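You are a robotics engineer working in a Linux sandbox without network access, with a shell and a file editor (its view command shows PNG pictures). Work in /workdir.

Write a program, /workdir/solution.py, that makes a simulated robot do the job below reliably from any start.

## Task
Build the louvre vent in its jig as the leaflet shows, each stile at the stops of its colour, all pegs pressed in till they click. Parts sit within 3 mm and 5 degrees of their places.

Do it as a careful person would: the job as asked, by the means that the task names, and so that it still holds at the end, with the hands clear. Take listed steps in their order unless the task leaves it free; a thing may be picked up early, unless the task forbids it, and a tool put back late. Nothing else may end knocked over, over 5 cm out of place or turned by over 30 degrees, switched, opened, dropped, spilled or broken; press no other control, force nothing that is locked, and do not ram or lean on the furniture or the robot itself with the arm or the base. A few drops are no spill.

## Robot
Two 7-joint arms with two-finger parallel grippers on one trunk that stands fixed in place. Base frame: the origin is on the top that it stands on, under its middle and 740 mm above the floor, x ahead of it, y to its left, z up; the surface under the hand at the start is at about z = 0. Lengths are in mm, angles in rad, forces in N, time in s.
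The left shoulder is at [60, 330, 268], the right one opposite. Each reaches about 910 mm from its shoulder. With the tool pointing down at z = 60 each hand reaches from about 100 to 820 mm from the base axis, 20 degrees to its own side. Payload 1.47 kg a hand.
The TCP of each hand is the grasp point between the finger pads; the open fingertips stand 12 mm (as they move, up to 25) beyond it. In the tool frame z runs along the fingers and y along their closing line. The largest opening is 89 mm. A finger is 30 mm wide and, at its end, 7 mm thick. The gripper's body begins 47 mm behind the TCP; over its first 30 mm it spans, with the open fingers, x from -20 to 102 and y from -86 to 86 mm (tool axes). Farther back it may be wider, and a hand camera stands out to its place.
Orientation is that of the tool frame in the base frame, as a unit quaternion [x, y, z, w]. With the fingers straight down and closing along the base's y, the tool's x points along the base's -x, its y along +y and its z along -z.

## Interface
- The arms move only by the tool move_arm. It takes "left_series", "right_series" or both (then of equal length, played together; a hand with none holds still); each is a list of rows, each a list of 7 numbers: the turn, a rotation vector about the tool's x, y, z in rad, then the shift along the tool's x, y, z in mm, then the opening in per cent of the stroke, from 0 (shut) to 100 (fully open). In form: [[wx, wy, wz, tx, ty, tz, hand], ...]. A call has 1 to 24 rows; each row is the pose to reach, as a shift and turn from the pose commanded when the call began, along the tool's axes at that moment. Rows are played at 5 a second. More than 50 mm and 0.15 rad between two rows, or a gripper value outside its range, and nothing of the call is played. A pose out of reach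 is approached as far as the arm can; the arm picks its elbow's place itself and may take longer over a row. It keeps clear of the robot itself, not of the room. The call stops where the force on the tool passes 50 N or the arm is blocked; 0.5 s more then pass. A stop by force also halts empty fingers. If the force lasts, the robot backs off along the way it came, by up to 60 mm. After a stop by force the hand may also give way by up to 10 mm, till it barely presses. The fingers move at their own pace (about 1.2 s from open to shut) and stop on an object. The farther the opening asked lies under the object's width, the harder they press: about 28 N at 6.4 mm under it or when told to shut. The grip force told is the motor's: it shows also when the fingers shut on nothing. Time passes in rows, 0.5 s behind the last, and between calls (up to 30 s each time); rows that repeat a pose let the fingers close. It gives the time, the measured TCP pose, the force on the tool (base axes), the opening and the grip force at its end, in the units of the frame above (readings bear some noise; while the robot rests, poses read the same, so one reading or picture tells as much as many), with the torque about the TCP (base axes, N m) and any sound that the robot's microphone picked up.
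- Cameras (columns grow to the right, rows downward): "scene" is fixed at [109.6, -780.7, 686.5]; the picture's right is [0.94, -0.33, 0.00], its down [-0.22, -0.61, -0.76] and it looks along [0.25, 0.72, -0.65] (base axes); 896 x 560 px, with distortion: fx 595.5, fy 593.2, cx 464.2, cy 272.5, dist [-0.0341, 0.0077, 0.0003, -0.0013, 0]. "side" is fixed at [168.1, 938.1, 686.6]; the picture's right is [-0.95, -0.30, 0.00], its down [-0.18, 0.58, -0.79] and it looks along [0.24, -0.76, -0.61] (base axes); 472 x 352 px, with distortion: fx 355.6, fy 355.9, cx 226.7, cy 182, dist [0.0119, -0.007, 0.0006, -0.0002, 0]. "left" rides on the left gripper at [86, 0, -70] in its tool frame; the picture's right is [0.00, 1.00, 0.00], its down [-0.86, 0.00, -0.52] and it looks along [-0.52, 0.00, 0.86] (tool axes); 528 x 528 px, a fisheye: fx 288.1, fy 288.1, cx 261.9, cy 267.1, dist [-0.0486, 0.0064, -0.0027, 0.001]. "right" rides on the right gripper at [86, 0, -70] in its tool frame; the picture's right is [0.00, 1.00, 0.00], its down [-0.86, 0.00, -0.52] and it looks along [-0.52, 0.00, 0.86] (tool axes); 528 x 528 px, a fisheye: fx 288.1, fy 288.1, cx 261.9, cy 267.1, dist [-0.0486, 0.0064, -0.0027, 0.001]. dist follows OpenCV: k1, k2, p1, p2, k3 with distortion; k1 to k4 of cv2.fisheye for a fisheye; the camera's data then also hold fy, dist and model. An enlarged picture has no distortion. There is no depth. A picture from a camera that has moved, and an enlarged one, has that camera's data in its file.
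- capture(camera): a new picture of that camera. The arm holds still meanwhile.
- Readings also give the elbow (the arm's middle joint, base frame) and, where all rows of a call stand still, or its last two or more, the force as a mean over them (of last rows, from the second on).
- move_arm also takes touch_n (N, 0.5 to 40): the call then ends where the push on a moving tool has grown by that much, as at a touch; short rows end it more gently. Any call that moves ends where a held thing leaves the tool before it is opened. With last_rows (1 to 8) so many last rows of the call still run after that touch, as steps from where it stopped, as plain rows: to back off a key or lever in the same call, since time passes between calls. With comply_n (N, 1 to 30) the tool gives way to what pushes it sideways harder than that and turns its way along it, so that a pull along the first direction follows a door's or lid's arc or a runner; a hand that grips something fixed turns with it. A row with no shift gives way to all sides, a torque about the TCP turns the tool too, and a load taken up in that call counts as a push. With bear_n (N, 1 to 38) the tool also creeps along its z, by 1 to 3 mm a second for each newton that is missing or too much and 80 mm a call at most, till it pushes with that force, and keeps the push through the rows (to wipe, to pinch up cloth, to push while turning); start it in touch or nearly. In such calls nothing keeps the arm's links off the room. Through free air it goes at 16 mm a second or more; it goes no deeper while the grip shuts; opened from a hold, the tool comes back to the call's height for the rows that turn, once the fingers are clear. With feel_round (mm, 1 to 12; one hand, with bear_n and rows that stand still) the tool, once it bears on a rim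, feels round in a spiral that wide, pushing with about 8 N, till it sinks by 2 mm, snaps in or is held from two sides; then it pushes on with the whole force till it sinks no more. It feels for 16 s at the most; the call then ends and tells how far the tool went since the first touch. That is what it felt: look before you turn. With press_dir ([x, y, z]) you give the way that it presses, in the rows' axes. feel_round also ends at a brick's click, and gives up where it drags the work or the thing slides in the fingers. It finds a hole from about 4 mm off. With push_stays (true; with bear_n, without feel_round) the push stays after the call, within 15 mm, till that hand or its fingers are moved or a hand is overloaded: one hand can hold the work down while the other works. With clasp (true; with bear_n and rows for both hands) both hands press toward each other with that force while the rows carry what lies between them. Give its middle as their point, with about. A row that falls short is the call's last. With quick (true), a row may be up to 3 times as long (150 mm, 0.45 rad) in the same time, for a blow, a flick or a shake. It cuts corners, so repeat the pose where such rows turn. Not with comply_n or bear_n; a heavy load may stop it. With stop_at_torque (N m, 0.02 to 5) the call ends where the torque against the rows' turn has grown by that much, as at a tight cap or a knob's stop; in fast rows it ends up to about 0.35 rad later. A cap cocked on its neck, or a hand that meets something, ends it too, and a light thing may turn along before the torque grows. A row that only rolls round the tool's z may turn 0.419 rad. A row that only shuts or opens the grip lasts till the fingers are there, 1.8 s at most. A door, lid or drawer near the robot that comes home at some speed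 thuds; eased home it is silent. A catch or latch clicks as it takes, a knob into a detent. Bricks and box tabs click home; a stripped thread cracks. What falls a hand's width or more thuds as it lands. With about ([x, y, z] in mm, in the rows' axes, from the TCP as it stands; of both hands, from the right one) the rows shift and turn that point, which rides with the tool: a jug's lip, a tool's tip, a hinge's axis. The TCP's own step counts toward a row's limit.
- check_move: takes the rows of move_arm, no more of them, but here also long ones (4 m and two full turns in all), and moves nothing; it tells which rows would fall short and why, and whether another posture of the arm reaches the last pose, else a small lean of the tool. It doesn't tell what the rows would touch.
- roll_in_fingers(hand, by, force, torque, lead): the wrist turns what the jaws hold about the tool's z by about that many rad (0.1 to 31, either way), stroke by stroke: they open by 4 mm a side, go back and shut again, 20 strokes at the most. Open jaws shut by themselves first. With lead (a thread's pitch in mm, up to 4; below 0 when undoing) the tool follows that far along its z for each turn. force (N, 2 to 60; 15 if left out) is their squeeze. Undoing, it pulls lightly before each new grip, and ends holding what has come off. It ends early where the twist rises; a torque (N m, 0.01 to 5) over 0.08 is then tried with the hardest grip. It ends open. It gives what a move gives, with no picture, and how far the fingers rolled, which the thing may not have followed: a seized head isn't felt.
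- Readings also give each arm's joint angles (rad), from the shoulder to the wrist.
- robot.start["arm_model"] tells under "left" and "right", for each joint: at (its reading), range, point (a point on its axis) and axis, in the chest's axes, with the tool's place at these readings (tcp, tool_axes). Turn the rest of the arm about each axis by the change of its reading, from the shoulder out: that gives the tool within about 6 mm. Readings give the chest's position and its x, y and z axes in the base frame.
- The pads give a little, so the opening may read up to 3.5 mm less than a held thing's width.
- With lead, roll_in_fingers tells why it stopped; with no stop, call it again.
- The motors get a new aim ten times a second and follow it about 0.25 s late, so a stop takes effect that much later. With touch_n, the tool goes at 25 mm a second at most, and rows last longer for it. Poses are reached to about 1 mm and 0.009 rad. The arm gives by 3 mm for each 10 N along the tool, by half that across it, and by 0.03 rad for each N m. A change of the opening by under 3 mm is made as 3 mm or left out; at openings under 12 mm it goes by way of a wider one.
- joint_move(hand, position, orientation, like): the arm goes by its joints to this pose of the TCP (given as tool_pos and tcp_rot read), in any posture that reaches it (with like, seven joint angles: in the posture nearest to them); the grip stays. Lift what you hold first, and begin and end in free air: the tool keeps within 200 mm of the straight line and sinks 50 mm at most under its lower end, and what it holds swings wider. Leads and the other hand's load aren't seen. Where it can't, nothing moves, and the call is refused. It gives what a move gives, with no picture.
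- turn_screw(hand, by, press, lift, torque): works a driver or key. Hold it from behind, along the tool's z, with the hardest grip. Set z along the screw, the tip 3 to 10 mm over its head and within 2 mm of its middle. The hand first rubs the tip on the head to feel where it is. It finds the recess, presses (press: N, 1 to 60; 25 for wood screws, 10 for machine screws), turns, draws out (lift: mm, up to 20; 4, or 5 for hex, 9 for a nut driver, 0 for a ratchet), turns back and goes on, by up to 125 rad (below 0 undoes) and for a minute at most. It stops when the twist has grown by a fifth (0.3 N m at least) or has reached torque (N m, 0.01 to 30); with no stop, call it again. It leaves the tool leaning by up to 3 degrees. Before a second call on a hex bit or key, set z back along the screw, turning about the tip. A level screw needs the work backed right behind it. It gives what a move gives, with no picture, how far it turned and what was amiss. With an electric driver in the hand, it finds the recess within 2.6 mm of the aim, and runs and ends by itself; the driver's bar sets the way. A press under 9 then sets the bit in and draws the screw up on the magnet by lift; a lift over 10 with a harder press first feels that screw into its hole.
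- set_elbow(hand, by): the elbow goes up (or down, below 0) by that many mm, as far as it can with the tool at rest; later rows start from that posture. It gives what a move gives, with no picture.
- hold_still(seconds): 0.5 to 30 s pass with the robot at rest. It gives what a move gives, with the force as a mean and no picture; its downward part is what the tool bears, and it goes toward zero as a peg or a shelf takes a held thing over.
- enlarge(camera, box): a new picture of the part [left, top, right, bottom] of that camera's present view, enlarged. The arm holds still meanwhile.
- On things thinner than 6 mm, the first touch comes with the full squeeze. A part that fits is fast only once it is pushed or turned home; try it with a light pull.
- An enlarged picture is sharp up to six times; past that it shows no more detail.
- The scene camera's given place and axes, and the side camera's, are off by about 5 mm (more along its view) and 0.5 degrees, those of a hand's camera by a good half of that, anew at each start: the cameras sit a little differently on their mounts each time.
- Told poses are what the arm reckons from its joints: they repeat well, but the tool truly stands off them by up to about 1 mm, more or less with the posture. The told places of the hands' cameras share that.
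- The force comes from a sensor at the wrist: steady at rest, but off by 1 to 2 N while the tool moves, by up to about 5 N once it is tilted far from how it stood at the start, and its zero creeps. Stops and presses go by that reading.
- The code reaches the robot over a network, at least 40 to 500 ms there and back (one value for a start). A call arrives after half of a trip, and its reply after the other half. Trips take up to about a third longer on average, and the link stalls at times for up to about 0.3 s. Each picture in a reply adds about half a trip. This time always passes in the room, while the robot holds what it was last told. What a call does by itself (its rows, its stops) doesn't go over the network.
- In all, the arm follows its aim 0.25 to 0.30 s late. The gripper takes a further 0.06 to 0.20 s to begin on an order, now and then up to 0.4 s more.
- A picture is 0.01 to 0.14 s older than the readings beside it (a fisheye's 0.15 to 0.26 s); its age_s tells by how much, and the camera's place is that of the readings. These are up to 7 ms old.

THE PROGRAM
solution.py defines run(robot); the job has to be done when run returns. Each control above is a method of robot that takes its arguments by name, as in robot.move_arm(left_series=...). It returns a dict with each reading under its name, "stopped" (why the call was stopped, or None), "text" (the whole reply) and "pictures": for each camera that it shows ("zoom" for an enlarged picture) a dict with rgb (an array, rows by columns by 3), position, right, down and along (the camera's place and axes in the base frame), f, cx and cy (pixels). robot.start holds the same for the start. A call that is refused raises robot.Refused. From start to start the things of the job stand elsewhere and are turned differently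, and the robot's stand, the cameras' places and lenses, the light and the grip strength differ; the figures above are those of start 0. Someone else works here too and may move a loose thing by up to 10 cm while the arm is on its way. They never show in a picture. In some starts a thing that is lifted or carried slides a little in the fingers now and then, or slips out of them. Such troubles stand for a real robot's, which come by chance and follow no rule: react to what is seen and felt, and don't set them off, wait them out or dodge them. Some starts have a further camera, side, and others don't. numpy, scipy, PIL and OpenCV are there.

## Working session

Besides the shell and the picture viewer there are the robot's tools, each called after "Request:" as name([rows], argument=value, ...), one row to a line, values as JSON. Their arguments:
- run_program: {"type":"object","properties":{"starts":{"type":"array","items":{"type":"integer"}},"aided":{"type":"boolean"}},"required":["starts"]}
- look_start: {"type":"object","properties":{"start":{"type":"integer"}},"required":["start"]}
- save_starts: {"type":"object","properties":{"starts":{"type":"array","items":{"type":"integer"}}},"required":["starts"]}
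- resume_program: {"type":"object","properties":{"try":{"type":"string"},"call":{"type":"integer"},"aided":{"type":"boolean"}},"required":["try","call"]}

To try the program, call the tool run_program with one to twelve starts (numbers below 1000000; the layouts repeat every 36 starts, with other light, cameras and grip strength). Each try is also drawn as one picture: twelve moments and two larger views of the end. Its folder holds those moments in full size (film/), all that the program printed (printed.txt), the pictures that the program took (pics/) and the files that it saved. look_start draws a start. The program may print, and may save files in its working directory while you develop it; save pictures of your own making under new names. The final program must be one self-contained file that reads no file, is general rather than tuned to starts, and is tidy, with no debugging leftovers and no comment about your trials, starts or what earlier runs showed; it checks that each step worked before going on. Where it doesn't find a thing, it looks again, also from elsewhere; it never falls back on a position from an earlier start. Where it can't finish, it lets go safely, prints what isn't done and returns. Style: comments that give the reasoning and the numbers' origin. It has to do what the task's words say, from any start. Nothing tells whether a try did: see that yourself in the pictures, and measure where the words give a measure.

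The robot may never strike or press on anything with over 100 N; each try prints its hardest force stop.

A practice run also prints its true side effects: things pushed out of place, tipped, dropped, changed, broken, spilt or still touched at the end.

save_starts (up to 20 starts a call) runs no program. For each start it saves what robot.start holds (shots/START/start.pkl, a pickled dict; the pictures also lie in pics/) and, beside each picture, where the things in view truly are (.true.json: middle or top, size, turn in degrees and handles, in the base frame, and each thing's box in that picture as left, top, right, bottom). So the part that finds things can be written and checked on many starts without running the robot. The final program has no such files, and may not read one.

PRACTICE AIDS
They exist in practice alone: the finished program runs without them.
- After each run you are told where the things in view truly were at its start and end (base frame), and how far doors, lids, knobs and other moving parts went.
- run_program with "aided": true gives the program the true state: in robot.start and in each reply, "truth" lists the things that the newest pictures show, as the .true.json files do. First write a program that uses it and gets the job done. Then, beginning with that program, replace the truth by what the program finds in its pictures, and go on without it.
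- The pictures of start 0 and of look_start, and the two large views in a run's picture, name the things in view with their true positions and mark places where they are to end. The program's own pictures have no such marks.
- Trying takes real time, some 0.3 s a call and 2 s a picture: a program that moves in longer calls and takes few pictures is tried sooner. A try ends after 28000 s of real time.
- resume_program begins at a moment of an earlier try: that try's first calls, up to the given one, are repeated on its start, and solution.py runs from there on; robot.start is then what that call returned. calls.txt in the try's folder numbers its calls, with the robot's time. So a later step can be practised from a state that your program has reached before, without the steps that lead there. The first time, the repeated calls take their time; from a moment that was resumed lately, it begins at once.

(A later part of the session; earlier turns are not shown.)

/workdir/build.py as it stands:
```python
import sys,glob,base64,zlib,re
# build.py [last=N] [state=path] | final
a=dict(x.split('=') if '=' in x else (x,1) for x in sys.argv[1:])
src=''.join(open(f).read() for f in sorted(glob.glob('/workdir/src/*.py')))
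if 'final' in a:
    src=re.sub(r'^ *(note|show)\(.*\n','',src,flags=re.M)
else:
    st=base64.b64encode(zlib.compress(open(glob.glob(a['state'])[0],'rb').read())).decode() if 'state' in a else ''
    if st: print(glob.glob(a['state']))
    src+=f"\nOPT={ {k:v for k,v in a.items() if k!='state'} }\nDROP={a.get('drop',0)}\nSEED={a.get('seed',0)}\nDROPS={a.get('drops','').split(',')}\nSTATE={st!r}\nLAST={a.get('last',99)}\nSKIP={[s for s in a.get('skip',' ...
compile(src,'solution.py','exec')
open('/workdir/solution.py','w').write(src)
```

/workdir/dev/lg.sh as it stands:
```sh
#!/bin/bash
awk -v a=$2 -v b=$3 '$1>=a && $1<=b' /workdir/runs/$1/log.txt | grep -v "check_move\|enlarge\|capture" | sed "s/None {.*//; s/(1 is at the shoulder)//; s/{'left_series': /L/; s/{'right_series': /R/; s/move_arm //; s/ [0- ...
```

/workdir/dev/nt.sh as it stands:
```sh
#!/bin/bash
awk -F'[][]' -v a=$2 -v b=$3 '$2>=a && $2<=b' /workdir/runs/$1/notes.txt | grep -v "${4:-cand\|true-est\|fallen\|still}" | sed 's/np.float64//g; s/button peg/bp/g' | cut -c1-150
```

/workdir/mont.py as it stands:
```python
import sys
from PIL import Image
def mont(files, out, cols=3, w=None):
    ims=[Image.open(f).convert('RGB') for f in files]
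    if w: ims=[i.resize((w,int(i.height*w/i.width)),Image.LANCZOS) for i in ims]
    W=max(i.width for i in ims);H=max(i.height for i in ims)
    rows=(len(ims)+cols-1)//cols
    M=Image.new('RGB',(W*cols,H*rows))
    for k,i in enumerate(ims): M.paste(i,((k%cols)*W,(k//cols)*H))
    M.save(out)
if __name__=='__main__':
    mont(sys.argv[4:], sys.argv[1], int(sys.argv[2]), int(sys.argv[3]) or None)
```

```bash
cd /workdir; bash dev/lg.sh 058_start105 866 990 | head -70; bash dev/nt.sh 058_start105 866 990 | head -30
```

```text
868 left L2} [422.3  14.9 191.5] [-0.8 -0.9  1. ] 88.8 [ 0.64  0.07  0.08  2.06 -0.01  1.01  0.72] 
872 left L6} [445.1 239.8 196. ] [-0.8 -0.6  0.2] 88.8 [ 0.39 -0.21 -0.16  2.36 -0.04  0.99  0.26] 
873 left L5} [464.2 427.4 201.1] [-0.8 -0.7  1. ] 88.8 [ 0.26 -0.17 -0.48  2.29 -0.09  1.   -0.16] 
874 left L1} [464.8 426.1 200.8] [-0.8 -0.8  0.9] 88.8 [ 0.26 -0.17 -0.48  2.29 -0.09  1.   -0.16] 
880 left L14} [453.7 443.   76.8] [-1.  -1.   1.1] 25.6 [ 1.29 -1.13 -1.67  2.89  0.6  -0.83 -1.59] 
881 set_elbow left  [454.2 443.6  77.6] [-0.6 -1.   0.4] 25.6 [ 1.88 -0.38 -2.52  2.91 -0.53 -0.79 -0.3 ] 
882 left L4} [454.1 443.6 197. ] [-1.  -0.8 -0.1] 25.6 [ 1.64  0.22 -2.46  2.73 -1.44 -0.74  0.83] 
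883 joint_move left {'hand': 'left',  [454.6 443.4 197.4] [-1.2 -1.   0.2] 25.6 [-0.61 -0.17 -0.18  2.74 -1.48 -0.57  0.81] 
885 left L5} [454.6 443.6  77.2] [-1.  -0.9  0.8] 25.6 [-0.54  0.34 -0.13  2.86 -0.72 -0.93 -0.01] 
887 left L4, 'touch_n': 6} [507.7 440.1  28.9] [-1.  -0.6  1.3] 25.6 [-0.45  0.58 -0.06  2.67 -0.55 -0.95 -0.04] 
889 left L1} [507.6 440.2  29. ] [-0.7 -1.   1.2] 16.1 [-0.46  0.57 -0.06  2.67 -0.55 -0.94 -0.03] 
890 left L3} [507.7 440.5  64. ] [-1.2 -1.2  1. ] 16.1 [-0.48  0.42 -0.06  2.71 -0.62 -0.84  0.04] 
892 left L7} [531.9 446.   70.5] [-0.7 -1.5  0.6] 16.1 [-0.16  0.62 -0.37  1.72 -2.46 -0.81  2.23] 
893 left L14} [523.5 277.2 102.7] [-1.4 -0.9  1. ] 16.1 [ 0.44  0.52 -0.48  1.75 -2.78 -0.79  2.13] 
894 left L11} [515.7 116.3  96.1] [-0.7 -0.5  0.7] 16.1 [ 1.11  0.78 -0.85  1.57 -2.72 -0.86  1.77] 
895 set_elbow left  [515.4 116.1  96.1] [-1.  -0.5  0.6] 16.1 [ 1.05  0.74 -0.74  1.56 -2.83 -0.84  1.85] 
896 left L13} [506.6 -34.4 118.8] [-0.7 -0.8  0.7] 16.1 [ 1.01  1.33 -0.92  0.44 -2.71 -1.46  1.54] 
915 left L23} [506.1 -33.8 118.7] [-1.4 -1.   0.7] 16.1 [ 1.    1.34 -0.93  0.41 -2.7  -1.48  1.54] 
934 left L23} [505.6 -33.9 117.6] [-1.  -0.7  0.8] 16.1 [ 1.02  1.33 -0.93  0.44 -2.7  -1.47  1.53] 
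935 set_elbow left  [505.6 -33.8 117.5] [-1.2 -0.8  0.7] 16.1 [ 1.02  1.33 -0.93  0.44 -2.7  -1.47  1.53] 
936 left L2} [504.6 -32.2 148.8] [-0.8 -0.4 -0.2] 16.1 [ 1.02  1.29 -1.01  0.44 -2.64 -1.51  1.49] 
962 left L8} [242.1  12.4 150.1] [-1.1 -1.1  0.7] 16.1 [ 2.22  0.83 -1.33  1.88 -2.74 -1.11  1.61] 
963 set_elbow left  [243.   11.5 150.6] [-1.2 -1.   0.6] 16.1 [ 2.08  0.62 -1.02  1.86 -3.04 -1.06  1.9 ] 
964 left L3} [204.3  16.7  68.8] [-1.2 -0.8  0.6] 16.1 [ 2.24  0.87 -1.15  1.98 -2.7  -0.95  1.74] 
965 set_elbow left  [204.6  16.4  69. ] [-0.8 -0.8  1. ] 16.1 [ 2.13  0.74 -0.95  1.96 -2.92 -0.9   1.95] 
966 left L5, 'touch_n': 4} [204.7  17.1  48.4] [-1.2 -1.1  1.6] 16.1 [ 2.17  0.84 -1.02  1.97 -2.78 -0.89  1.84] stopped in row 5 
967 left L1} [204.7  17.1  48.3] [-0.9 -0.9  1. ] 22.8 [ 2.17  0.84 -1.02  1.97 -2.78 -0.89  1.84] 
968 left L3} [197.1   9.7  70.8] [-0.9 -0.9  0.8] 22.8 [ 2.22  0.84 -1.09  1.95 -2.76 -0.95  1.81] 
970 left L8} [316.3 144.9 165.5] [-0.5 -1.1  0.9] 22.8 [ 2.2   0.69 -1.71  2.23 -2.68 -0.94  1.89] 
971 set_elbow left  [316.4 144.  165.4] [-0.9 -1.2  0.8] 22.8 [ 2.22  0.42 -1.54  2.2  -3.03 -0.87  2.28] 
972 left L5} [402.5 240.4 204.8] [-1.3 -0.9  1. ] 22.8 [ 1.75  0.56 -1.72  2.09 -2.68 -0.99  2.09] 
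973 set_elbow left  [402.2 240.2 204.7] [-0.8 -1.1  1.2] 22.8 [ 1.79  0.32 -1.57  2.07 -3.01 -0.92  2.42] 
974 left L7} [365.3 396.  259.6] [-1.1 -0.4  1.3] 22.8 [ 1.53  0.48 -2.08  2.12 -2.7  -1.15  2.36] 
975 set_elbow left  [365.7 396.  259.4] [-0.9 -1.1  1. ] 22.8 [ 1.79  0.31 -2.17  2.09 -2.91 -1.1   2.6 ] 
976 left L5} [295.5 513.7 299.7] [-1.2 -0.4  1.3] 22.8 [ 1.09  0.43 -2.12  2.01 -2.74 -1.32  2.52] 
977 set_elbow left  [295.5 513.7 299.3] [-1.2 -0.4  1.3] 22.8 [ 1.48  0.25 -2.32  2.   -2.94 -1.26  2.76] 
978 left L5} [238.9 607.5 330.9] [-0.6 -0.8  0.9] 22.8 [ 0.39  0.1  -1.49  1.73 -3.04 -1.41  3.03] 
979 joint_move left {'hand': 'left',  [239.8 607.4 331. ] [-0.5 -1.3  1.1] 22.8 [-1.   -0.5   0.    2.21  0.    1.43  0.01] 
982 left L4} [282.3 463.3 298.2] [-0.5 -0.9  1.2] 88.8 [-0.85 -0.79  0.21  2.47  0.15  1.45  0.17] 
983 left L4} [327.2 320.9 265.1] [-0.9 -0.8  1. ] 88.8 [-0.66 -0.87  0.5   2.54  0.38  1.42  0.39] 
984 set_elbow left  [327.6 321.1 264.8] [-1.2 -0.8  1.1] 88.8 [-0.2  -0.75  0.17  2.55  0.12  1.34  0.68] 
985 left L4} [371.3 176.4 232.7] [-0.7 -1.2  0.9] 88.8 [-0.08 -0.47  0.47  2.43  0.23  1.16  0.91] 
986 left L5} [426.3  -3.2 190.4] [-0.7 -1.   1.3] 88.8 [ 0.01  0.16  0.76  2.   -0.13  1.02  1.36] 
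987 left L1} [426.3  -2.  190.7] [-1.1 -0.6  1.4] 88.8 [ 0.01  0.16  0.76  2.01 -0.12  1.01  1.35] 
[876] close [165.62 424.52   7.79] 0.72
[878] take <[  0.  148.8  -0. ] [-18.1   0.   46.6]> ((16.0), (26.0), 0.0, 0)
[886] confirm bp left 0.71 <[-0.  -0.3 -0. ] [ 1.7 -0.3 -0.7]>
[888] confirm bp left 0.71 <[ 0.   0.4 -0. ] [-0.7  0.2  0.2]>
[935] !! bp: the left hand fell short of its aim
```

```bash
cd /workdir && bash dev/lg.sh 056_start109 930 1000 | head -44; python3 build.py state='runs/056_start109/lost29_949*'
```

```text
932 left L4} [424.8  32.1 191.8] [-0.4  0.3  0.4] 79.4 [ 0.65  0.04  0.04  2.09 -0.    1.    0.16] 
937 left L8} [549.6 213.6 151.5] [-0.4  0.3  0.3] 26.9 [ 0.4   0.19 -0.18  2.04  0.07  0.91 -0.15] 
938 left L9} [620.5 231.5  93.7] [-0.3 -0.4  0.2] 26.9 [ 0.37  0.36 -0.19  2.11  0.24  0.39 -0.3 ] 
940 left L4, 'touch_n': 4} [639.4 225.9  29.2] [-0.1 -0.2  0.4] 26.9 [ 0.3   0.55 -0.12  2.03  0.3   0.28 -0.36] 
942 left L1} [639.2 225.9  29.2] [-0.2 -0.3  0.4] 18.5 [ 0.3   0.55 -0.12  2.03  0.3   0.28 -0.36] 
943 left L1} [639.3 226.   29.1] [-0.1 -0.4  0.3] 27.3 [ 0.3   0.55 -0.12  2.03  0.3   0.28 -0.36] 
944 left L2} [619.2 232.5  97.9] [-0.2 -0.4  0.2] 27.3 [ 0.35  0.34 -0.18  2.12  0.23  0.4  -0.31] 
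947 left L16} [425.1  32.5 190.3] [-0.5  0.3  0.6] 88.9 [ 0.62  0.05  0.07  2.1  -0.01  1.    0.16] 
948 left L1} [425.2  33.  190.3] [-0.6  0.3  0.5] 88.9 [ 0.62  0.04  0.07  2.1  -0.01  1.    0.16] 
952 left L6} [533.7 227.  199.8] [-0.5  0.2  0.4] 88.9 [ 0.36  0.08 -0.15  2.03  0.01  1.03 -0.32] 
953 left L3} [569.8 290.1 202.5] [-0.5  0.2  0.4] 88.9 [ 0.27  0.16 -0.2   1.92  0.03  1.06 -0.47] 
959 left L24} [658.  225.2 197.9] [-0.3  0.5  0.3] 25.5 [ 0.33  0.5  -0.2   1.46  0.1   1.19 -2.88] 
960 left L4} [658.2 225.3  95.5] [-0.7  0.1  0.4] 25.5 [ 0.34  0.61 -0.2   1.6   0.14  0.95 -2.91] 
962 left L4, 'touch_n': 4} [660.3 225.8  24.5] [-0.4  0.2  0.7] 25.5 [ 0.33  0.74 -0.2   1.6   0.17  0.82 -2.92] 
964 left L1} [660.3 225.8  24.6] [-0.5  0.1  0.8] 15.7 [ 0.33  0.74 -0.19  1.6   0.18  0.83 -2.93] 
965 left L3} [659.9 225.9  59.3] [-0.7  0.1  0.3] 15.7 [ 0.33  0.68 -0.19  1.59  0.15  0.9  -2.92] 
967 left L14} [539.2 279.1 172.2] [-0.2  0.2  0.4] 15.7 [ 0.5   0.11 -0.41  2.08  0.06  0.96 -1.64] 
968 left L10} [442.  328.1 172.4] [-0.4  0.   0.5] 27.6 [ 0.45 -0.24 -0.43  2.44 -0.13  0.93 -0.41] 
969 left L1} [442.9 327.5 172.1] [-0.4  0.2  0.5] 0.0 [ 0.45 -0.24 -0.43  2.44 -0.13  0.93 -0.41] 
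970 left L4} [442.1 327.3 212.8] [-0.6  0.1  0.3] 0.0 [ 0.44 -0.3  -0.41  2.37 -0.14  1.05 -0.4 ] 
973 left L5} [432.1 143.7 199.2] [-0.7  0.1  0.5] 88.9 [ 0.61 -0.14 -0.14  2.29 -0.02  1.   -0.04] 
974 left L4} [424.4  33.6 191.4] [-0.5  0.2  0.5] 88.9 [ 0.7   0.04 -0.01  2.1   0.    1.    0.16] 
978 left L6} [383.3 249.6 198.1] [-0.6  0.   0.4] 88.9 [ 0.53 -0.45 -0.26  2.55 -0.13  1.04 -0.17] 
979 left L5} [355.2 393.6 202.5] [-0.7  0.   0.4] 88.9 [ 0.34 -0.64 -0.49  2.62 -0.32  1.13 -0.45] 
985 left L10} [414.  346.   95.9] [ 0.3 -0.2  0.8] 20.3 [ 0.75 -0.34 -0.96  2.73  0.02  0.51 -1.29] 
987 left L4, 'touch_n': 4} [424.3 326.7  29.3] [ 0.4 -0.4  0.8] 20.3 [ 1.78 -0.2  -1.88  2.71  0.33  0.28 -1.51] 
989 left L1} [424.4 327.   29. ] [ 0.2 -0.1  0.7] 16.1 [ 1.78 -0.2  -1.89  2.71  0.32  0.28 -1.51] 
990 left L3} [424.4 327.4  64. ] [-0.2 -0.4  1.1] 16.1 [ 1.07 -0.17 -1.18  2.71  0.33  0.41 -1.49] 
992 left L23} [388.8 422.8  63.4] [ 0.5 -0.3  0.8] 16.1 [ 0.73 -0.25 -1.18  2.74  0.18  0.49 -1.68] 
993 left L8, 'touch_n': 5} [389.  423.4  28.5] [ 0.8 -0.5  1.8] 16.1 [ 1.33 -0.18 -1.75  2.73  0.36  0.38 -1.84] stopped in row 8 
994 left L1} [389.  423.4  28.5] [ 0.3 -0.1  1.4] 22.8 [ 1.33 -0.18 -1.75  2.73  0.36  0.38 -1.84] 
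995 left L3} [384.9 430.2  52.2] [ 0.3 -0.2  0.8] 22.8 [ 0.8  -0.19 -1.25  2.73  0.29  0.47 -1.8 ] 
999 left L12} [366.3 463.4  77.9] [ 1.9 -0.2  0.6] 25.5 [ 0.85 -0.59 -1.75  2.6   0.29  0.78 -2.15] 
1000 set_elbow left  [366.6 463.3  77.8] [1.7 0.  0.7] 25.5 [ 1.36 -0.17 -2.22  2.55  0.79  1.   -2.53] 
['runs/056_start109/lost29_949.pkl']
```

```bash
cd /workdir && python3 build.py state='runs/056_start109/lost29_975*'
```

```text
['runs/056_start109/lost29_975.pkl']
```

Request:
resume_program(try="056_start109", call=975, aided=true)

```text
start 109: the program ran to its end; ended at 1467 s after 67 calls; force stops 1, the hardest at 50 N; side effects: none; picture: runs/059_start109/film.png
truly, at the start (base frame, mm): red-marked stile middle [319.0, -197.0, 20.0], turned -4.0 degrees; lapped rail middle [286.0, -345.0, 20.0], turned 94.0 degrees; cover bead middle [503.0, 403.0, 6.0], turned -2.0 degrees; blue-marked stile middle [347.0, -257.0, 20.0], turned -1.0 degrees; lapped rail middle [408.0, -412.0, 20.0], turned -93.0 degrees; cover bead middle [271.0, 523.0, 6.0], turned -49.0 degrees; louvre slat middle [320.0, 340.0, 30.0], turned 76.0 degrees; louvre slat middle [320.0, 310.0, 30.0], turned 76.0 degrees; louvre slat middle [320.0, 280.0, 30.0], turned 76.0 degrees; louvre slat middle [320.0, 250.0, 30.0], turned 76.0 degrees; louvre slat middle [320.0, 220.0, 30.0], turned 76.0 degrees; corner peg middle [472.0, 331.0, 35.0], turned -90.0 degrees; button peg middle [661.0, 226.0, 6.0], turned -37.0 degrees; corner peg middle [472.0, 297.0, 35.0], turned -90.0 degrees; button peg middle [562.0, 325.0, 6.0], turned -41.0 degrees; corner peg middle [472.0, 263.0, 35.0], turned -90.0 degrees
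truly, at the end (base frame, mm): red-marked stile middle [274.0, 15.0, 32.0], turned -90.0 degrees; lapped rail middle [365.0, -102.0, 32.0], turned 90.0 degrees; cover bead middle [274.0, 14.0, 58.0], turned -90.0 degrees; blue-marked stile middle [456.0, 15.0, 32.0], turned -90.0 degrees; lapped rail middle [364.0, 132.0, 32.0], turned -90.0 degrees; cover bead middle [456.0, 15.0, 58.0], turned 90.0 degrees; louvre slat middle [364.0, -57.0, 33.0], turned 90.0 degrees; louvre slat middle [365.0, -21.0, 33.0], turned 90.0 degrees; louvre slat middle [364.0, 15.0, 33.0], turned 90.0 degrees; louvre slat middle [365.0, 51.0, 33.0], turned 90.0 degrees; louvre slat middle [365.0, 87.0, 33.0], turned 90.0 degrees; corner peg middle [455.0, 132.0, 43.0], turned -121.0 degrees; button peg middle [456.0, -39.0, 57.0], turned -70.0 degrees; corner peg middle [274.0, 132.0, 43.0], turned -148.0 degrees; button peg middle [456.0, 69.0, 57.0], turned -110.0 degrees; corner peg middle [456.0, -102.0, 43.0], turned -149.0 degrees
[1042] end 30 button peg 173s cpu 26s
```

```bash
cd /workdir; tail -n +13 runs/056_start112/printed.txt | cut -c1-120 | head -8; python3 build.py state='runs/056_start112/state29_1898*'; bash dev/nt.sh 056_start112 1838 2000 | head -20
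```

```text
[1902] button peg: no hand can bring the button peg to its place
[1906] button peg: no hand can bring the button peg to its place
[1924] button peg: no hand can bring the button peg to its place
[1928] button peg: no hand can bring the button peg to its place
[1946] button peg: no hand can bring the button peg to its place
[1950] button peg: no hand can bring the button peg to its place
[1967] button peg: no hand can bring the button peg to its place
[1971] button peg: no hand can bring the button peg to its place
['runs/056_start112/state29_1898.pkl']
[1844] close [182.95 282.11   7.02] 0.63
[1846] take <[77.4 77.2 63.7] [-18.3   9.   22.7]> ((38.4), (48.4), 5.125, 2)
[1849] confirm bp left 0.63 <[1.  0.5 0. ] [0.4 0.6 0. ]>
[1851] confirm bp left 0.66 <[-0.4 -0.4  0. ] [0.6 0.  0.5]>
[1856] DROPPED bp <[ 55.   65.1 -66.3] [141.1 375.9  55.1]>
[1857] !! bp: the bp slipped out of the fingers
[1870] close [154.94 356.06   4.01] 0.75
[1872] take <[ -0.4 148.8   0.1] [-18.   -0.1  46.7]> ((16.0), (26.0), 0.0, 0)
[1876] confirm bp left 0.68 <[ 0.1 -0.4  0. ] [1.  0.9 1. ]>
[1878] confirm bp left 0.65 <[0.1 0.5 0. ] [-1.1 -0.4  0.5]>
[1885] held 0.75 <[-1.4  0.2  0. ] [0.7 0.4 0.3]>
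[1885] holder 0.76 <[ 0.  -0.  -0.1] [-0.  -0.1  0. ]>
[1887] in 16.29 <[-0.1  0.  -0. ] [  0.2   0.6 -16.1]> [-1.   0.3  1.2] [-0.64  0.28  0.  ]
[1891] ===== 28 bp 4238s
[1896] touch <[0.  0.1 0.1] [ 0.1 -0.5 -7.2]> [ 0.1  0.1 -0.6]
[1897] press <[-0.1  0.5  0.1] [ 0.4 -1.   1.9]> [-2.1  1.8 22. ] 1
[1898] ===== 29 bp 4265s
[1902] !! bp: no hand can bring the bp to its place
[1906] !! bp: no hand can bring the bp to its place
[1924] !! bp: no hand can bring the bp to its place
```

Request:
resume_program(try="056_start112", call=1898, aided=true)

```text
start 112: the program ran to its end; ended at 8000 s after 3463 calls; force stops 15, the hardest at 61 N; side effects: none; picture: runs/060_start112/film.png
truly, at the start (base frame, mm): red-marked stile middle [336.0, -202.0, 20.0], turned 0.0 degrees; lapped rail middle [313.0, -346.0, 20.0], turned -84.0 degrees; cover bead middle [348.0, 389.0, 6.0], turned -5.0 degrees; blue-marked stile middle [422.0, -267.0, 20.0], turned -7.0 degrees; lapped rail middle [413.0, -445.0, 20.0], turned 93.0 degrees; cover bead middle [368.0, 480.0, 6.0], turned 18.0 degrees; louvre slat middle [329.0, 323.0, 30.0], turned 75.0 degrees; louvre slat middle [328.0, 293.0, 30.0], turned 75.0 degrees; louvre slat middle [328.0, 263.0, 30.0], turned 75.0 degrees; louvre slat middle [328.0, 233.0, 30.0], turned 75.0 degrees; louvre slat middle [327.0, 203.0, 30.0], turned 75.0 degrees; corner peg middle [472.0, 331.0, 35.0], turned -90.0 degrees; button peg middle [565.0, 368.0, 6.0], turned 15.0 degrees; corner peg middle [472.0, 297.0, 35.0], turned -90.0 degrees; button peg middle [537.0, 296.0, 8.0], turned 170.0 degrees; corner peg middle [472.0, 263.0, 35.0], turned -90.0 degrees
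truly, at the end (base frame, mm): red-marked stile middle [274.0, 15.0, 32.0], turned -90.0 degrees; lapped rail middle [365.0, -102.0, 32.0], turned -90.0 degrees; cover bead middle [274.0, 14.0, 58.0], turned -90.0 degrees; blue-marked stile middle [456.0, 15.0, 32.0], turned -90.0 degrees; lapped rail middle [365.0, 132.0, 32.0], turned 90.0 degrees; cover bead middle [457.0, 15.0, 58.0], turned -89.0 degrees; louvre slat middle [366.0, -57.0, 33.0], turned 90.0 degrees; louvre slat middle [365.0, -21.0, 33.0], turned 90.0 degrees; louvre slat middle [364.0, 15.0, 33.0], turned 90.0 degrees; louvre slat middle [365.0, 51.0, 33.0], turned 90.0 degrees; louvre slat middle [364.0, 87.0, 33.0], turned 90.0 degrees; corner peg middle [456.0, 132.0, 43.0], turned -120.0 degrees; button peg middle [273.0, -39.0, 57.0], turned 3.0 degrees; corner peg middle [274.0, 132.0, 43.0], turned -149.0 degrees; button peg middle [456.0, 69.0, 57.0], turned 0.0 degrees; corner peg middle [456.0, -102.0, 43.0], turned -122.0 degrees
 the button peg is not where it was seen
[3993] button peg: the button peg is not where it was seen
[4413] button peg: the button peg is not where it was seen
[4803] button peg: the button peg is not where it was seen
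[5203] button peg: the right hand was stopped on its way: stopped in row 6 (right hand): the force on the tool passed its limit at 50 N (the readings are from after the stop); the commanded pose is now the measured one
[5224] button peg: the right hand was stopped on its way: stopped in row 8 (right hand): the force on the tool passed its limit at 56 N (the readings are from after the stop); the commanded pose is now the measured one
[5242] button peg: the right hand was stopped on its way: stopped in row 2 (right hand): the force on the tool passed its limit at 50 N (the readings are from after the stop); the commanded pose is now the measured one
[5265] button peg: the right hand was stopped on its way: stopped in row 8 (right hand): the force on the tool passed its limit at 53 N (the readings are from after the stop); the commanded pose is now the measured one
[5288] button peg: the right hand was stopped on its way: stopped in row 2 (right hand): the force on the tool passed its limit at 52 N (the readings are from after the stop); the commanded pose is now the measured one
[5291] button peg: the right hand was stopped on its way: stopped in row 4 (right hand): the force on the tool passed its limit at 54 N (the readings are from after the stop); the commanded pose is now the measured one
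[5313] button peg: the right hand was stopped on its way: stopped in row 3 (right hand): the arm was blocked (hand on something outside); the commanded pose is now the measured one
[5338] button peg: the right hand was stopped on its way: stopped in row 8 (right hand): the force on the tool passed its limit at 61 N (the readings are from after the stop); the commanded pose is now the measured one
[5358] button peg: the right hand was stopped on its way: stopped in row 3 (right hand): the force on the tool passed its limit at 53 N (the readings are from after the stop); the commanded pose is now the measured one
[5358] Traceback (most recent call last):
  File "solution.py", line 2765, in run
    (job.attempt(name, step) if hasattr(job, 'attempt') else step())
     ~~~~~~~~~~~^^^^^^^^^^^^
  File "solution.py", line 2585, in attempt
    raise Stuck("it failed twenty times")
<run_path>.Stuck: it failed twenty times

[5361] end 29 button peg 7618s cpu 3258s
```

```bash
cd /workdir; cut -c1-110 runs/060_start112/printed.txt | head -16; bash dev/nt.sh 060_start112 1898 2010 "cand\|still" | head -50; ls runs/060_start112/o19*.jpg runs/060_start112/o2[0-3]*.jpg | head -20
```

```text
[1913] button peg: the button peg is not where it was seen
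[2178] button peg: the button peg is not where it was seen
[2426] button peg: the button peg is not where it was seen
[2658] button peg: the button peg is not where it was seen
[3064] button peg: the button peg is not where it was seen
[3477] button peg: the right hand was stopped on its way: stopped in row 7 (right hand): the arm was blocked; 
[3503] button peg: the button peg is not where it was seen
[3592] button peg: the button peg is not where it was seen
[3993] button peg: the button peg is not where it was seen
[4413] button peg: the button peg is not where it was seen
[4803] button peg: the button peg is not where it was seen
[5203] button peg: the right hand was stopped on its way: stopped in row 6 (right hand): the force on the tool
[5224] button peg: the right hand was stopped on its way: stopped in row 8 (right hand): the force on the tool
[5242] button peg: the right hand was stopped on its way: stopped in row 2 (right hand): the force on the tool
[5265] button peg: the right hand was stopped on its way: stopped in row 8 (right hand): the force on the tool
[5288] button peg: the right hand was stopped on its way: stopped in row 2 (right hand): the force on the tool
[1898] ===== 29 bp 0s
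[1906] take <[  2.6 178.1  -0. ] [-7.9  0.2 53.1]> ((16.0), (26.0), 0.0, 0)
[1913] confirm bp left 0.36 <[-74.3 106.8 -43.1] [-4.  -3.1 26.4]>
[1913] !! bp: the bp is not where it was seen
[1926] fallen bp <[-51.5  46.9  97.7] [-41.9 201.3  20.1]> 0.64 1.00 True True
[1927] fallen bp <[-68.3  56.2  66.2] [-130.   115.     2.1]> 0.20 1.00 True False
[1928] fallen bp <[176.2  -0.   17.4] [-60.1 228.7  83.7]> 0.46 0.50 False False
[1929] fallen bp <[-175.   -0.    9.] [-39.  209.   68.3]> 0.22 0.50 False False
[1930] fallen bp <[-104.1   17.4  125.6] [-54.5 151.9  16. ]> 0.17 1.00 True False
[1931] fallen bp <[173.6   0.2   0.5] [-46.1 231.8  58.7]> 0.31 0.50 True False
[1932] fallen bp <[-94.3  10.7 137.7] [-48.9 293.2  29.5]> 0.22 0.95 False True
[1933] fallen bp <[5.6 8.6 0.2] [-54.3 237.2   4.8]> 0.54 0.50 False False
[1939] fallen bp <[ 12.9  80.  -13.2] [-76.5 243.4  18.4]> 0.31 1.00 False False
[1940] fallen bp <[ 10.3  84.2 -12.1] [-78.  235.5  37.8]> 0.31 1.00 False False
[1941] fallen bp <[-122.9   -6.3  125.4] [-54.4 156.5  -7.2]> 0.16 1.00 False False
[1942] fallen bp <[ 114.4  -11.4 -130.5] [-54.9 159.7  -4.9]> 0.19 1.00 False False
[1943] fallen bp <[-178.2    0.2   -6.4] [-50.4 226.4  70.2]> 0.36 0.50 False False
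[1944] fallen bp <[-0.8 69.4  8.2] [-26.5 155.7  -2.3]> 0.21 1.00 False False
[1945] fallen bp <[-175.1   -0.     0.7] [ -2.9 163.8  39.4]> 0.27 0.50 False False
[1946] fallen bp <[-4.7 70.6  9.4] [-27.3 155.4   3.9]> 0.15 1.00 True False
[1951] close [-68.75 162.5    8.86] 0.26
[1952] fallen bp <[-132.4   10.   112.2] [-14.1 227.5  33.6]> 0.32 1.00 True True
[1953] fallen bp <[-130.7    4.8  123.3] [-50.  160.7  12.8]> 0.31 1.00 True True
[1954] fallen bp <[ 112.5   13.9 -124.6] [-53.2 179.   25.1]> 0.25 1.00 True False
[1955] fallen bp <[ 0.7 61.6  4.2] [-61.3 137.8  60. ]> 0.20 1.00 False True
[1956] fallen bp <[ 13.8  72.3 -20. ] [-27.4 166.1  -0.3]> 0.09 1.00 False False
[1957] fallen bp <[-171.9    0.4    7.3] [-40.5 229.8  59. ]> 0.23 0.50 True False
[1958] fallen bp <[-111.8   10.2  132.5] [-62.5 136.   65.2]> 0.22 1.00 False False
[1959] fallen bp <[  97.1   15.6 -131.1] [-39.3 158.8  18.4]> 0.08 1.00 True False
[1965] close [-109.04  147.4     8.26] 0.43
[1966] fallen bp <[-9.6 80.9 11.4] [-77.3 209.1  27.8]> 0.26 1.00 True False
[1967] fallen bp <[179.5   0.1  -9.9] [-44.5 228.6  70.3]> 0.28 0.50 False False
[1968] fallen bp <[ 28.6  87.  -28.8] [-81.  249.6  27.6]> 0.19 0.93 True False
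[1969] fallen bp <[-68.4  57.2  83.5] [ 89.5 294.9   1.7]> 0.16 1.00 False False
[1970] fallen bp <[-3.1  2.1 -0.2] [-44.1 230.4  26.6]> 0.51 0.50 False False
[1971] fallen bp <[179.8   0.    1.6] [ 78.1 324.2  38.5]> 0.18 0.50 True False
[1972] fallen bp <[177.3   0.   -5.4] [ 77.8 243.9  41.4]> 0.17 0.50 True False
[1973] fallen bp <[173.5  -0.   -2.6] [ 92.7 312.8  67.3]> 0.12 0.50 False False
[1978] close [215.63 238.38   8.45] 0.49
[1979] fallen bp <[-52.4  47.8  95.8] [-42.2 200.2  19.9]> 0.59 1.00 False False
[1980] fallen bp <[-80.6  76.9  50.4] [-50.9 197.9  42.4]> 0.40 1.00 True True
[1981] fallen bp <[-112.3  -10.4  128. ] [-48.8 294.3  30.2]> 0.20 1.00 False False
[1982] fallen bp <[-52.5  64.6  66.6] [-130.2  113.7    5.2]> 0.27 0.83 False False
[1983] fallen bp <[ 5.   1.5 -0. ] [-58.5 231.8  27.5]> 0.40 0.50 False False
[1984] fallen bp <[169.6   0.1   3.1] [-41.1 228.8  43.4]> 0.26 0.50 False False
[1985] fallen bp <[-179.2    0.1   10.6] [-38.1 212.2  66.3]> 0.21 0.50 False False
[1986] fallen bp <[ 6.   4.8 -0.2] [-59.8 231.7  32.4]> 0.37 0.50 False False
[1993] close [-73.42 164.82   7.02] 0.32
[1994] fallen bp <[ 1.6 78.5 -2.7] [-81.  237.6  23.1]> 0.33 1.00 True False
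[1995] fallen bp <[-116.    -4.5  135.6] [-16.7 229.9  31.4]> 0.30 1.00 False False
runs/060_start112/o1904_still.jpg
runs/060_start112/o1913_take.jpg
runs/060_start112/o1920_still.jpg
runs/060_start112/o1951_close.jpg
runs/060_start112/o1965_close.jpg
runs/060_start112/o1978_close.jpg
runs/060_start112/o1993_close.jpg
runs/060_start112/o2006_close.jpg
runs/060_start112/o2011_close.jpg
runs/060_start112/o2017_close.jpg
runs/060_start112/o2018_close.jpg
runs/060_start112/o2019_close.jpg
runs/060_start112/o2020_close.jpg
runs/060_start112/o2026_close.jpg
runs/060_start112/o2027_close.jpg
runs/060_start112/o2028_close.jpg
runs/060_start112/o2037_close.jpg
runs/060_start112/o2038_close.jpg
runs/060_start112/o2039_close.jpg
runs/060_start112/o2040_close.jpg
```

```bash
cd /workdir && bash dev/nt.sh 060_start112 2000 5400 "cand\|still\|fallen\|close" | head -50; bash dev/lg.sh 060_start112 3455 3500 150 | head -24; echo; bash dev/lg.sh 060_start112 5180 5245 150 | head -30
```

```text
[2174] take <[ 10.3 168.1  -1.1] [-11.3   1.4  51.6]> ((16.0), (26.0), 0.0, 0)
[2178] confirm bp left 0.19 <[-6.1 -8.8  8. ] [ 0.1 -0.   4.2]>
[2178] !! bp: the bp is not where it was seen
[2422] take <[ 17.2 155.   -3.7] [-15.4   3.4  48.7]> ((16.0), (26.0), 0.0, 0)
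[2426] confirm bp left 0.13 <[-1.7 -2.6 -0.2] [ 2.8 -1.9 -0.5]>
[2426] !! bp: the bp is not where it was seen
[2652] take <[  6.2 -28.6  -1.6] [ 11.6 -21.7 -11.9]> (0, 0, 3.0, 0)
[2658] confirm bp right 0.22 <[0.1 0.4 0. ] [ 2.5 -3.  -0.7]>
[2658] !! bp: the bp is not where it was seen
[3057] take <[  3.5 164.   -0.5] [-13.5   0.6  50.5]> ((16.0), (26.0), 0.48, 0)
[3064] confirm bp left 0.11 <[ 0.2  1.5 -0.1] [-0.5  0.1 -0.6]>
[3064] !! bp: the bp is not where it was seen
[3474] take <[ 0.1 64.  -0.2] [-23.1   0.1  20.5]> ((16.0), (26.0), 2.2, 2)
[3477] !! bp: the right hand was stopped on its way: stopped in row 7 (right hand): the arm was blocked; the commanded pose is now the measured one
[3496] take <[-12.8  94.7  14.2] [-22.3  -6.8  33.5]> ((16.0), (26.0), 2.4, 2)
[3503] confirm bp right 0.20 <[ 0.  -0.1  0.1] [-0.1  0.   0.1]>
[3503] !! bp: the bp is not where it was seen
[3585] take <[ -0.2 100.5   0.2] [-17.1  -0.1  34.6]> ((16.0), (26.0), 0.0, 2)
[3592] confirm bp right 0.32 <[ 1.4 11.1  0.1] [-4.6 -3.1 11.9]>
[3592] !! bp: the bp is not where it was seen
[3988] take <[ -0.2 147.6   0. ] [-18.5  -0.   46.3]> ((16.0), (26.0), 0.0, 0)
[3993] confirm bp right 0.18 <[ 0.6 -1.3  0.9] [ 1.3  0.5 -0.1]>
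[3993] !! bp: the bp is not where it was seen
[4410] take <[-169.1   45.3   21.2] [ 5.4 -3.1 55.3]> ((16.0), (26.0), 2.0, 0)
[4413] confirm bp right 0.13 <[-0.8  1.   0. ] [-0.6 -0.4  1.3]>
[4413] !! bp: the bp is not where it was seen
[4800] take <[-148.8   85.9   18.7] [ 3.1 -5.4 55.3]> ((16.0), (26.0), 2.0, 0)
[4803] confirm bp right 0.10 <[ 1.1 -0.9  0. ] [ 0.5  0.9 -0. ]>
[4803] !! bp: the bp is not where it was seen
[5200] take <[-119.7  119.7   15. ] [-0.  -6.2 55.3]> ((16.0), (26.0), 2.0, 0)
[5203] !! bp: the right hand was stopped on its way: stopped in row 6 (right hand): the force on the tool passed its limit at 50 N (the readings are f
[5221] take <[-148.8   85.9   18.7] [ 3.1 -5.4 55.3]> ((16.0), (26.0), 2.0, 0)
[5224] !! bp: the right hand was stopped on its way: stopped in row 8 (right hand): the force on the tool passed its limit at 56 N (the readings are f
[5235] take <[-83.6 144.9  10.5] [-3.1 -5.4 55.3]> ((16.0), (26.0), 2.0, 0)
[5242] !! bp: the right hand was stopped on its way: stopped in row 2 (right hand): the force on the tool passed its limit at 50 N (the readings are f
[5262] take <[-169.1   45.3   21.2] [ 5.4 -3.1 55.3]> ((16.0), (26.0), 2.0, 0)
[5265] !! bp: the right hand was stopped on its way: stopped in row 8 (right hand): the force on the tool passed its limit at 53 N (the readings are f
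[5278] take <[-43.  160.4   5.4] [-5.4 -3.1 55.3]> ((16.0), (26.0), 2.0, 0)
[5288] !! bp: the right hand was stopped on its way: stopped in row 2 (right hand): the force on the tool passed its limit at 52 N (the readings are f
[5291] !! bp: the right hand was stopped on its way: stopped in row 4 (right hand): the force on the tool passed its limit at 54 N (the readings are f
[5304] take <[-169.1  -45.3  -21.2] [-5.4 -3.1 55.3]> ((16.0), (26.0), 2.0, 0)
[5313] !! bp: the right hand was stopped on its way: stopped in row 3 (right hand): the arm was blocked (hand on something outside); the commanded pos
[5334] take <[ -43.  -160.4   -5.4] [ 5.4 -3.1 55.3]> ((16.0), (26.0), 2.0, 0)
[5338] !! bp: the right hand was stopped on its way: stopped in row 8 (right hand): the force on the tool passed its limit at 61 N (the readings are f
[5350] take <[-127.3  127.3    0. ] [-0.  -0.  52.4]> ((16.0), (26.0), 0, 0)
[5358] !! bp: the right hand was stopped on its way: stopped in row 3 (right hand): the force on the tool passed its limit at 53 N (the readings are f
[5358] !! Traceback (most recent call last): /   File "solution.py", line 2765, in run /     (job.attempt(name, step) if hasattr(job, 'attempt') else 
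[5361] !! end 29 bp 7618s cpu 3258s
3465 left L10} [581.2 452.9 233. ] [ 0.4  0.3 -0.6] 88.7 [-0.24  0.21  0.01  1.76 -0.01  1.17 -0.23] 
3471 left L7} [341.1 560.7 301.1] [ 0.6  0.4 -0.6] 88.7 [-0.51 -0.4  -0.15  2.22 -0.06  1.31  0.06] 
3472 left L3} [238.4 606.8 330. ] [ 0.7  0.5 -0.3] 88.7 [-0.65 -0.53 -0.26  2.22 -0.13  1.44  0.14] 
3476 right R7} [ 152.7 -589.5  241.8] [-0.4 -0.3 -0.9] 25.6 [-0.83 -0.7  -0.46  2.55 -0.08  1.3   0.43] stopped in row 7 (right hand): the arm was blo
3477 right R6} [ 238.8 -608.7  329. ] [-0.4 -0.5 -0.6] 25.6 [-0.59 -0.53 -0.31  2.22 -0.16  1.44  0.16] 
3480 right R4} [ 282.4 -461.6  296.3] [-0.3 -0.3 -0.6] 88.7 [-0.44 -0.78 -0.06  2.48 -0.05  1.43  0.28] 
3481 right R4} [ 325.6 -316.2  263. ] [-0.3 -0.2 -0.5] 88.7 [-0.23 -0.76  0.21  2.56  0.15  1.34  0.42] 
3482 right R4} [ 369.1 -170.9  231.4] [-0.3 -0.4 -0.7] 88.7 [-0.08 -0.48  0.49  2.43  0.24  1.15  0.56] 
3483 right R5} [424.5  13.2 190.3] [-0.2  0.  -0.6] 88.7 [ 0.03  0.19  0.77  1.98 -0.15  1.02  0.87] 
3484 right R1} [423.2  14.  189.7] [-0.2 -0.4 -0.8] 88.7 [ 0.03  0.18  0.77  1.99 -0.15  1.02  0.87] 
3498 right R8} [ 423.4 -155.6  160.6] [ 0.1  0.  -0.7] 25.9 [-0.17 -0.14  0.56  2.37  0.22  0.92  1.16] 
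3499 right R7} [ 316.1 -323.6  137.2] [ 0.1 -0.2 -0.6] 25.9 [-0.42 -0.55  0.34  2.77  0.36  1.07  1.28] 
3500 right R4} [ 209.1 -428.4  125.4] [ 0.2 -0.1 -0.6] 25.9 [-0.75 -0.76  0.1   2.94  0.13  1.2   1.27] 

5188 left L10} [580.1 453.8 233.7] [ 0.8  0.8 -1. ] 88.7 [-0.26  0.21  0.03  1.76 -0.01  1.17 -0.23] 
5197 left L7} [339.3 561.9 301.1] [ 1.   1.4 -0.7] 88.7 [-0.53 -0.4  -0.13  2.22 -0.06  1.32  0.06] 
5198 left L3} [239.8 607.1 329.5] [ 0.8  0.5 -1. ] 88.7 [-0.67 -0.53 -0.24  2.22 -0.12  1.43  0.13] 
5202 right R7} [ 134.7 -612.4  200.3] [-0.2  0.3  0.2] 26.8 [-0.79 -0.53 -0.47  2.54 -0.21  1.23  0.26] stopped in row 6 (right hand): the force on th
5203 right R5} [ 237.8 -608.4  330.3] [-0.8  0.2 -0.4] 26.8 [-0.61 -0.53 -0.3   2.22 -0.15  1.44  0.15] 
5204 joint_move right {'hand': 'right',  [ 237.2 -609.   330. ] [-0.5  0.4 -0.4] 26.8 [-1.   -0.5  -0.01  2.22 -0.    1.42 -0.  ] 
5205 joint_move left {'hand': 'left',  [239.6 607.2 329.5] [ 0.5  0.9 -1. ] 88.7 [-0.97 -0.51 -0.02  2.23 -0.01  1.42  0.02] 
5208 left L4} [283.7 463.2 297.4] [ 0.7  0.9 -0.7] 88.7 [-0.82 -0.79  0.2   2.48  0.14  1.44  0.19] 
5209 left L4} [326.6 320.5 264.7] [ 0.5  1.4 -1.1] 88.7 [-0.63 -0.87  0.49  2.54  0.37  1.41  0.41] 
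5210 set_elbow left  [326.7 320.5 264.3] [ 0.7  1.1 -1.1] 88.7 [-0.11 -0.75  0.11  2.56  0.08  1.33  0.72] 
5211 left L4} [370.4 177.2 232.9] [ 0.6  1.1 -1.2] 88.7 [ 0.   -0.46  0.41  2.44  0.19  1.15  0.95] 
5212 left L5} [426.   -1.5 192.3] [ 0.6  1.  -1. ] 88.7 [ 0.1   0.14  0.67  2.01 -0.11  1.01  1.33] 
5213 left L1} [425.4  -2.3 192.3] [ 0.6  0.8 -1.3] 88.7 [ 0.1   0.14  0.67  2.01 -0.11  1.01  1.34] 
5216 left L6} [359.4 213.6 240.7] [ 0.3  1.  -1.1] 88.7 [-0.02 -0.56  0.34  2.49  0.19  1.19  0.88] 
5217 left L4} [316.3 356.6 272.9] [ 0.7  0.9 -1.1] 88.7 [-0.17 -0.78  0.04  2.56  0.04  1.37  0.66] 
5218 left L4} [272.4 498.7 305.8] [ 0.4  0.8 -1. ] 88.7 [-0.34 -0.75 -0.23  2.43 -0.16  1.45  0.42] 
5219 left L3} [238.4 607.1 330. ] [ 0.2  0.7 -1. ] 88.7 [-0.41 -0.57 -0.44  2.21 -0.24  1.46  0.25] 
5223 right R8} [ 121.1 -613.2  167.6] [ 0.2  0.4 -0.3] 26.8 [-1.09 -0.44 -0.15  2.62 -0.24  1.11 -0.09] stopped in row 8 (right hand): the force on th
5224 right R5} [ 236.  -611.5  333.1] [-1.3  0.2 -0.3] 26.8 [-0.95 -0.5  -0.06  2.21 -0.01  1.44  0.  ] 
5227 right R4} [ 278.9 -463.9  298.8] [-0.9  0.3 -0.2] 88.7 [-0.79 -0.8   0.15  2.48  0.12  1.45  0.08] 
5228 right R3} [ 313.2 -354.9  275.2] [-0.9  0.4 -0.4] 88.7 [-0.62 -0.87  0.36  2.55  0.29  1.43  0.17] 
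5229 set_elbow right  [ 313.7 -354.6  274.7] [-0.8  0.2 -0.1] 88.7 [-0.2  -0.81  0.07  2.56  0.07  1.37  0.42] 
5230 right R3} [ 346.8 -243.2  248.9] [-0.5  0.3 -0.2] 88.7 [-0.06 -0.64  0.29  2.52  0.19  1.24  0.53] 
5231 right R4} [389.3 -96.1 215.1] [-1.   0.4 -0.2] 88.7 [ 0.02 -0.24  0.56  2.29  0.15  1.06  0.67] 
5232 right R4} [422.5  13.5 189.9] [-0.9  0.3  0. ] 88.7 [ 0.11  0.17  0.68  1.99 -0.12  1.02  0.85] 
5237 right R7} [ 432.5 -203.9  165.3] [-0.9  0.4 -0.1] 25.6 [-0.12 -0.23  0.41  2.47  0.2   0.84  0.97] 
5238 right R5} [ 348.3 -346.3  150.3] [-0.8  0.3 -0.2] 25.6 [-0.32 -0.58  0.19  2.8   0.29  0.9   0.95] 
5239 right R4} [ 234.4 -453.7  140.8] [-1.1  0.7 -0.4] 25.6 [-0.67 -0.84 -0.09  2.96  0.09  1.07  0.84] 
5240 right R3} [ 147.7 -533.4  133.7] [-0.9  0.3 -0.2] 25.6 [-0.96 -0.71 -0.33  2.88 -0.09  1.07  0.7 ] 
5241 right R3} [ 136.  -543.8  133.1] [0.3 2.7 0.7] 25.6 [-0.99 -0.68 -0.35  2.87 -0.11  1.06  0.7 ] stopped in row 2 (right hand): the force on the t
```

```bash
cd /workdir && ls runs/060_start112/ | grep "_take\|_fallen" | tr '\n' ' '; python3 mont.py /tmp/m.png 4 420 $(ls runs/060_start112/o*_take.jpg runs/060_start112/o*_fallen.jpg | sort | head -12)
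```

```text
o1913_take.jpg o2168_fallen.jpg o2178_take.jpg o2417_fallen.jpg o2426_take.jpg o2658_take.jpg o3053_fallen.jpg o3064_take.jpg o3469_fallen.jpg o3503_take.jpg o3592_take.jpg o3983_fallen.jpg o3993_take.jpg o4405_fallen.jpg o4413_take.jpg o4795_fallen.jpg o4803_take.jpg o5195_fallen.jpg 
```

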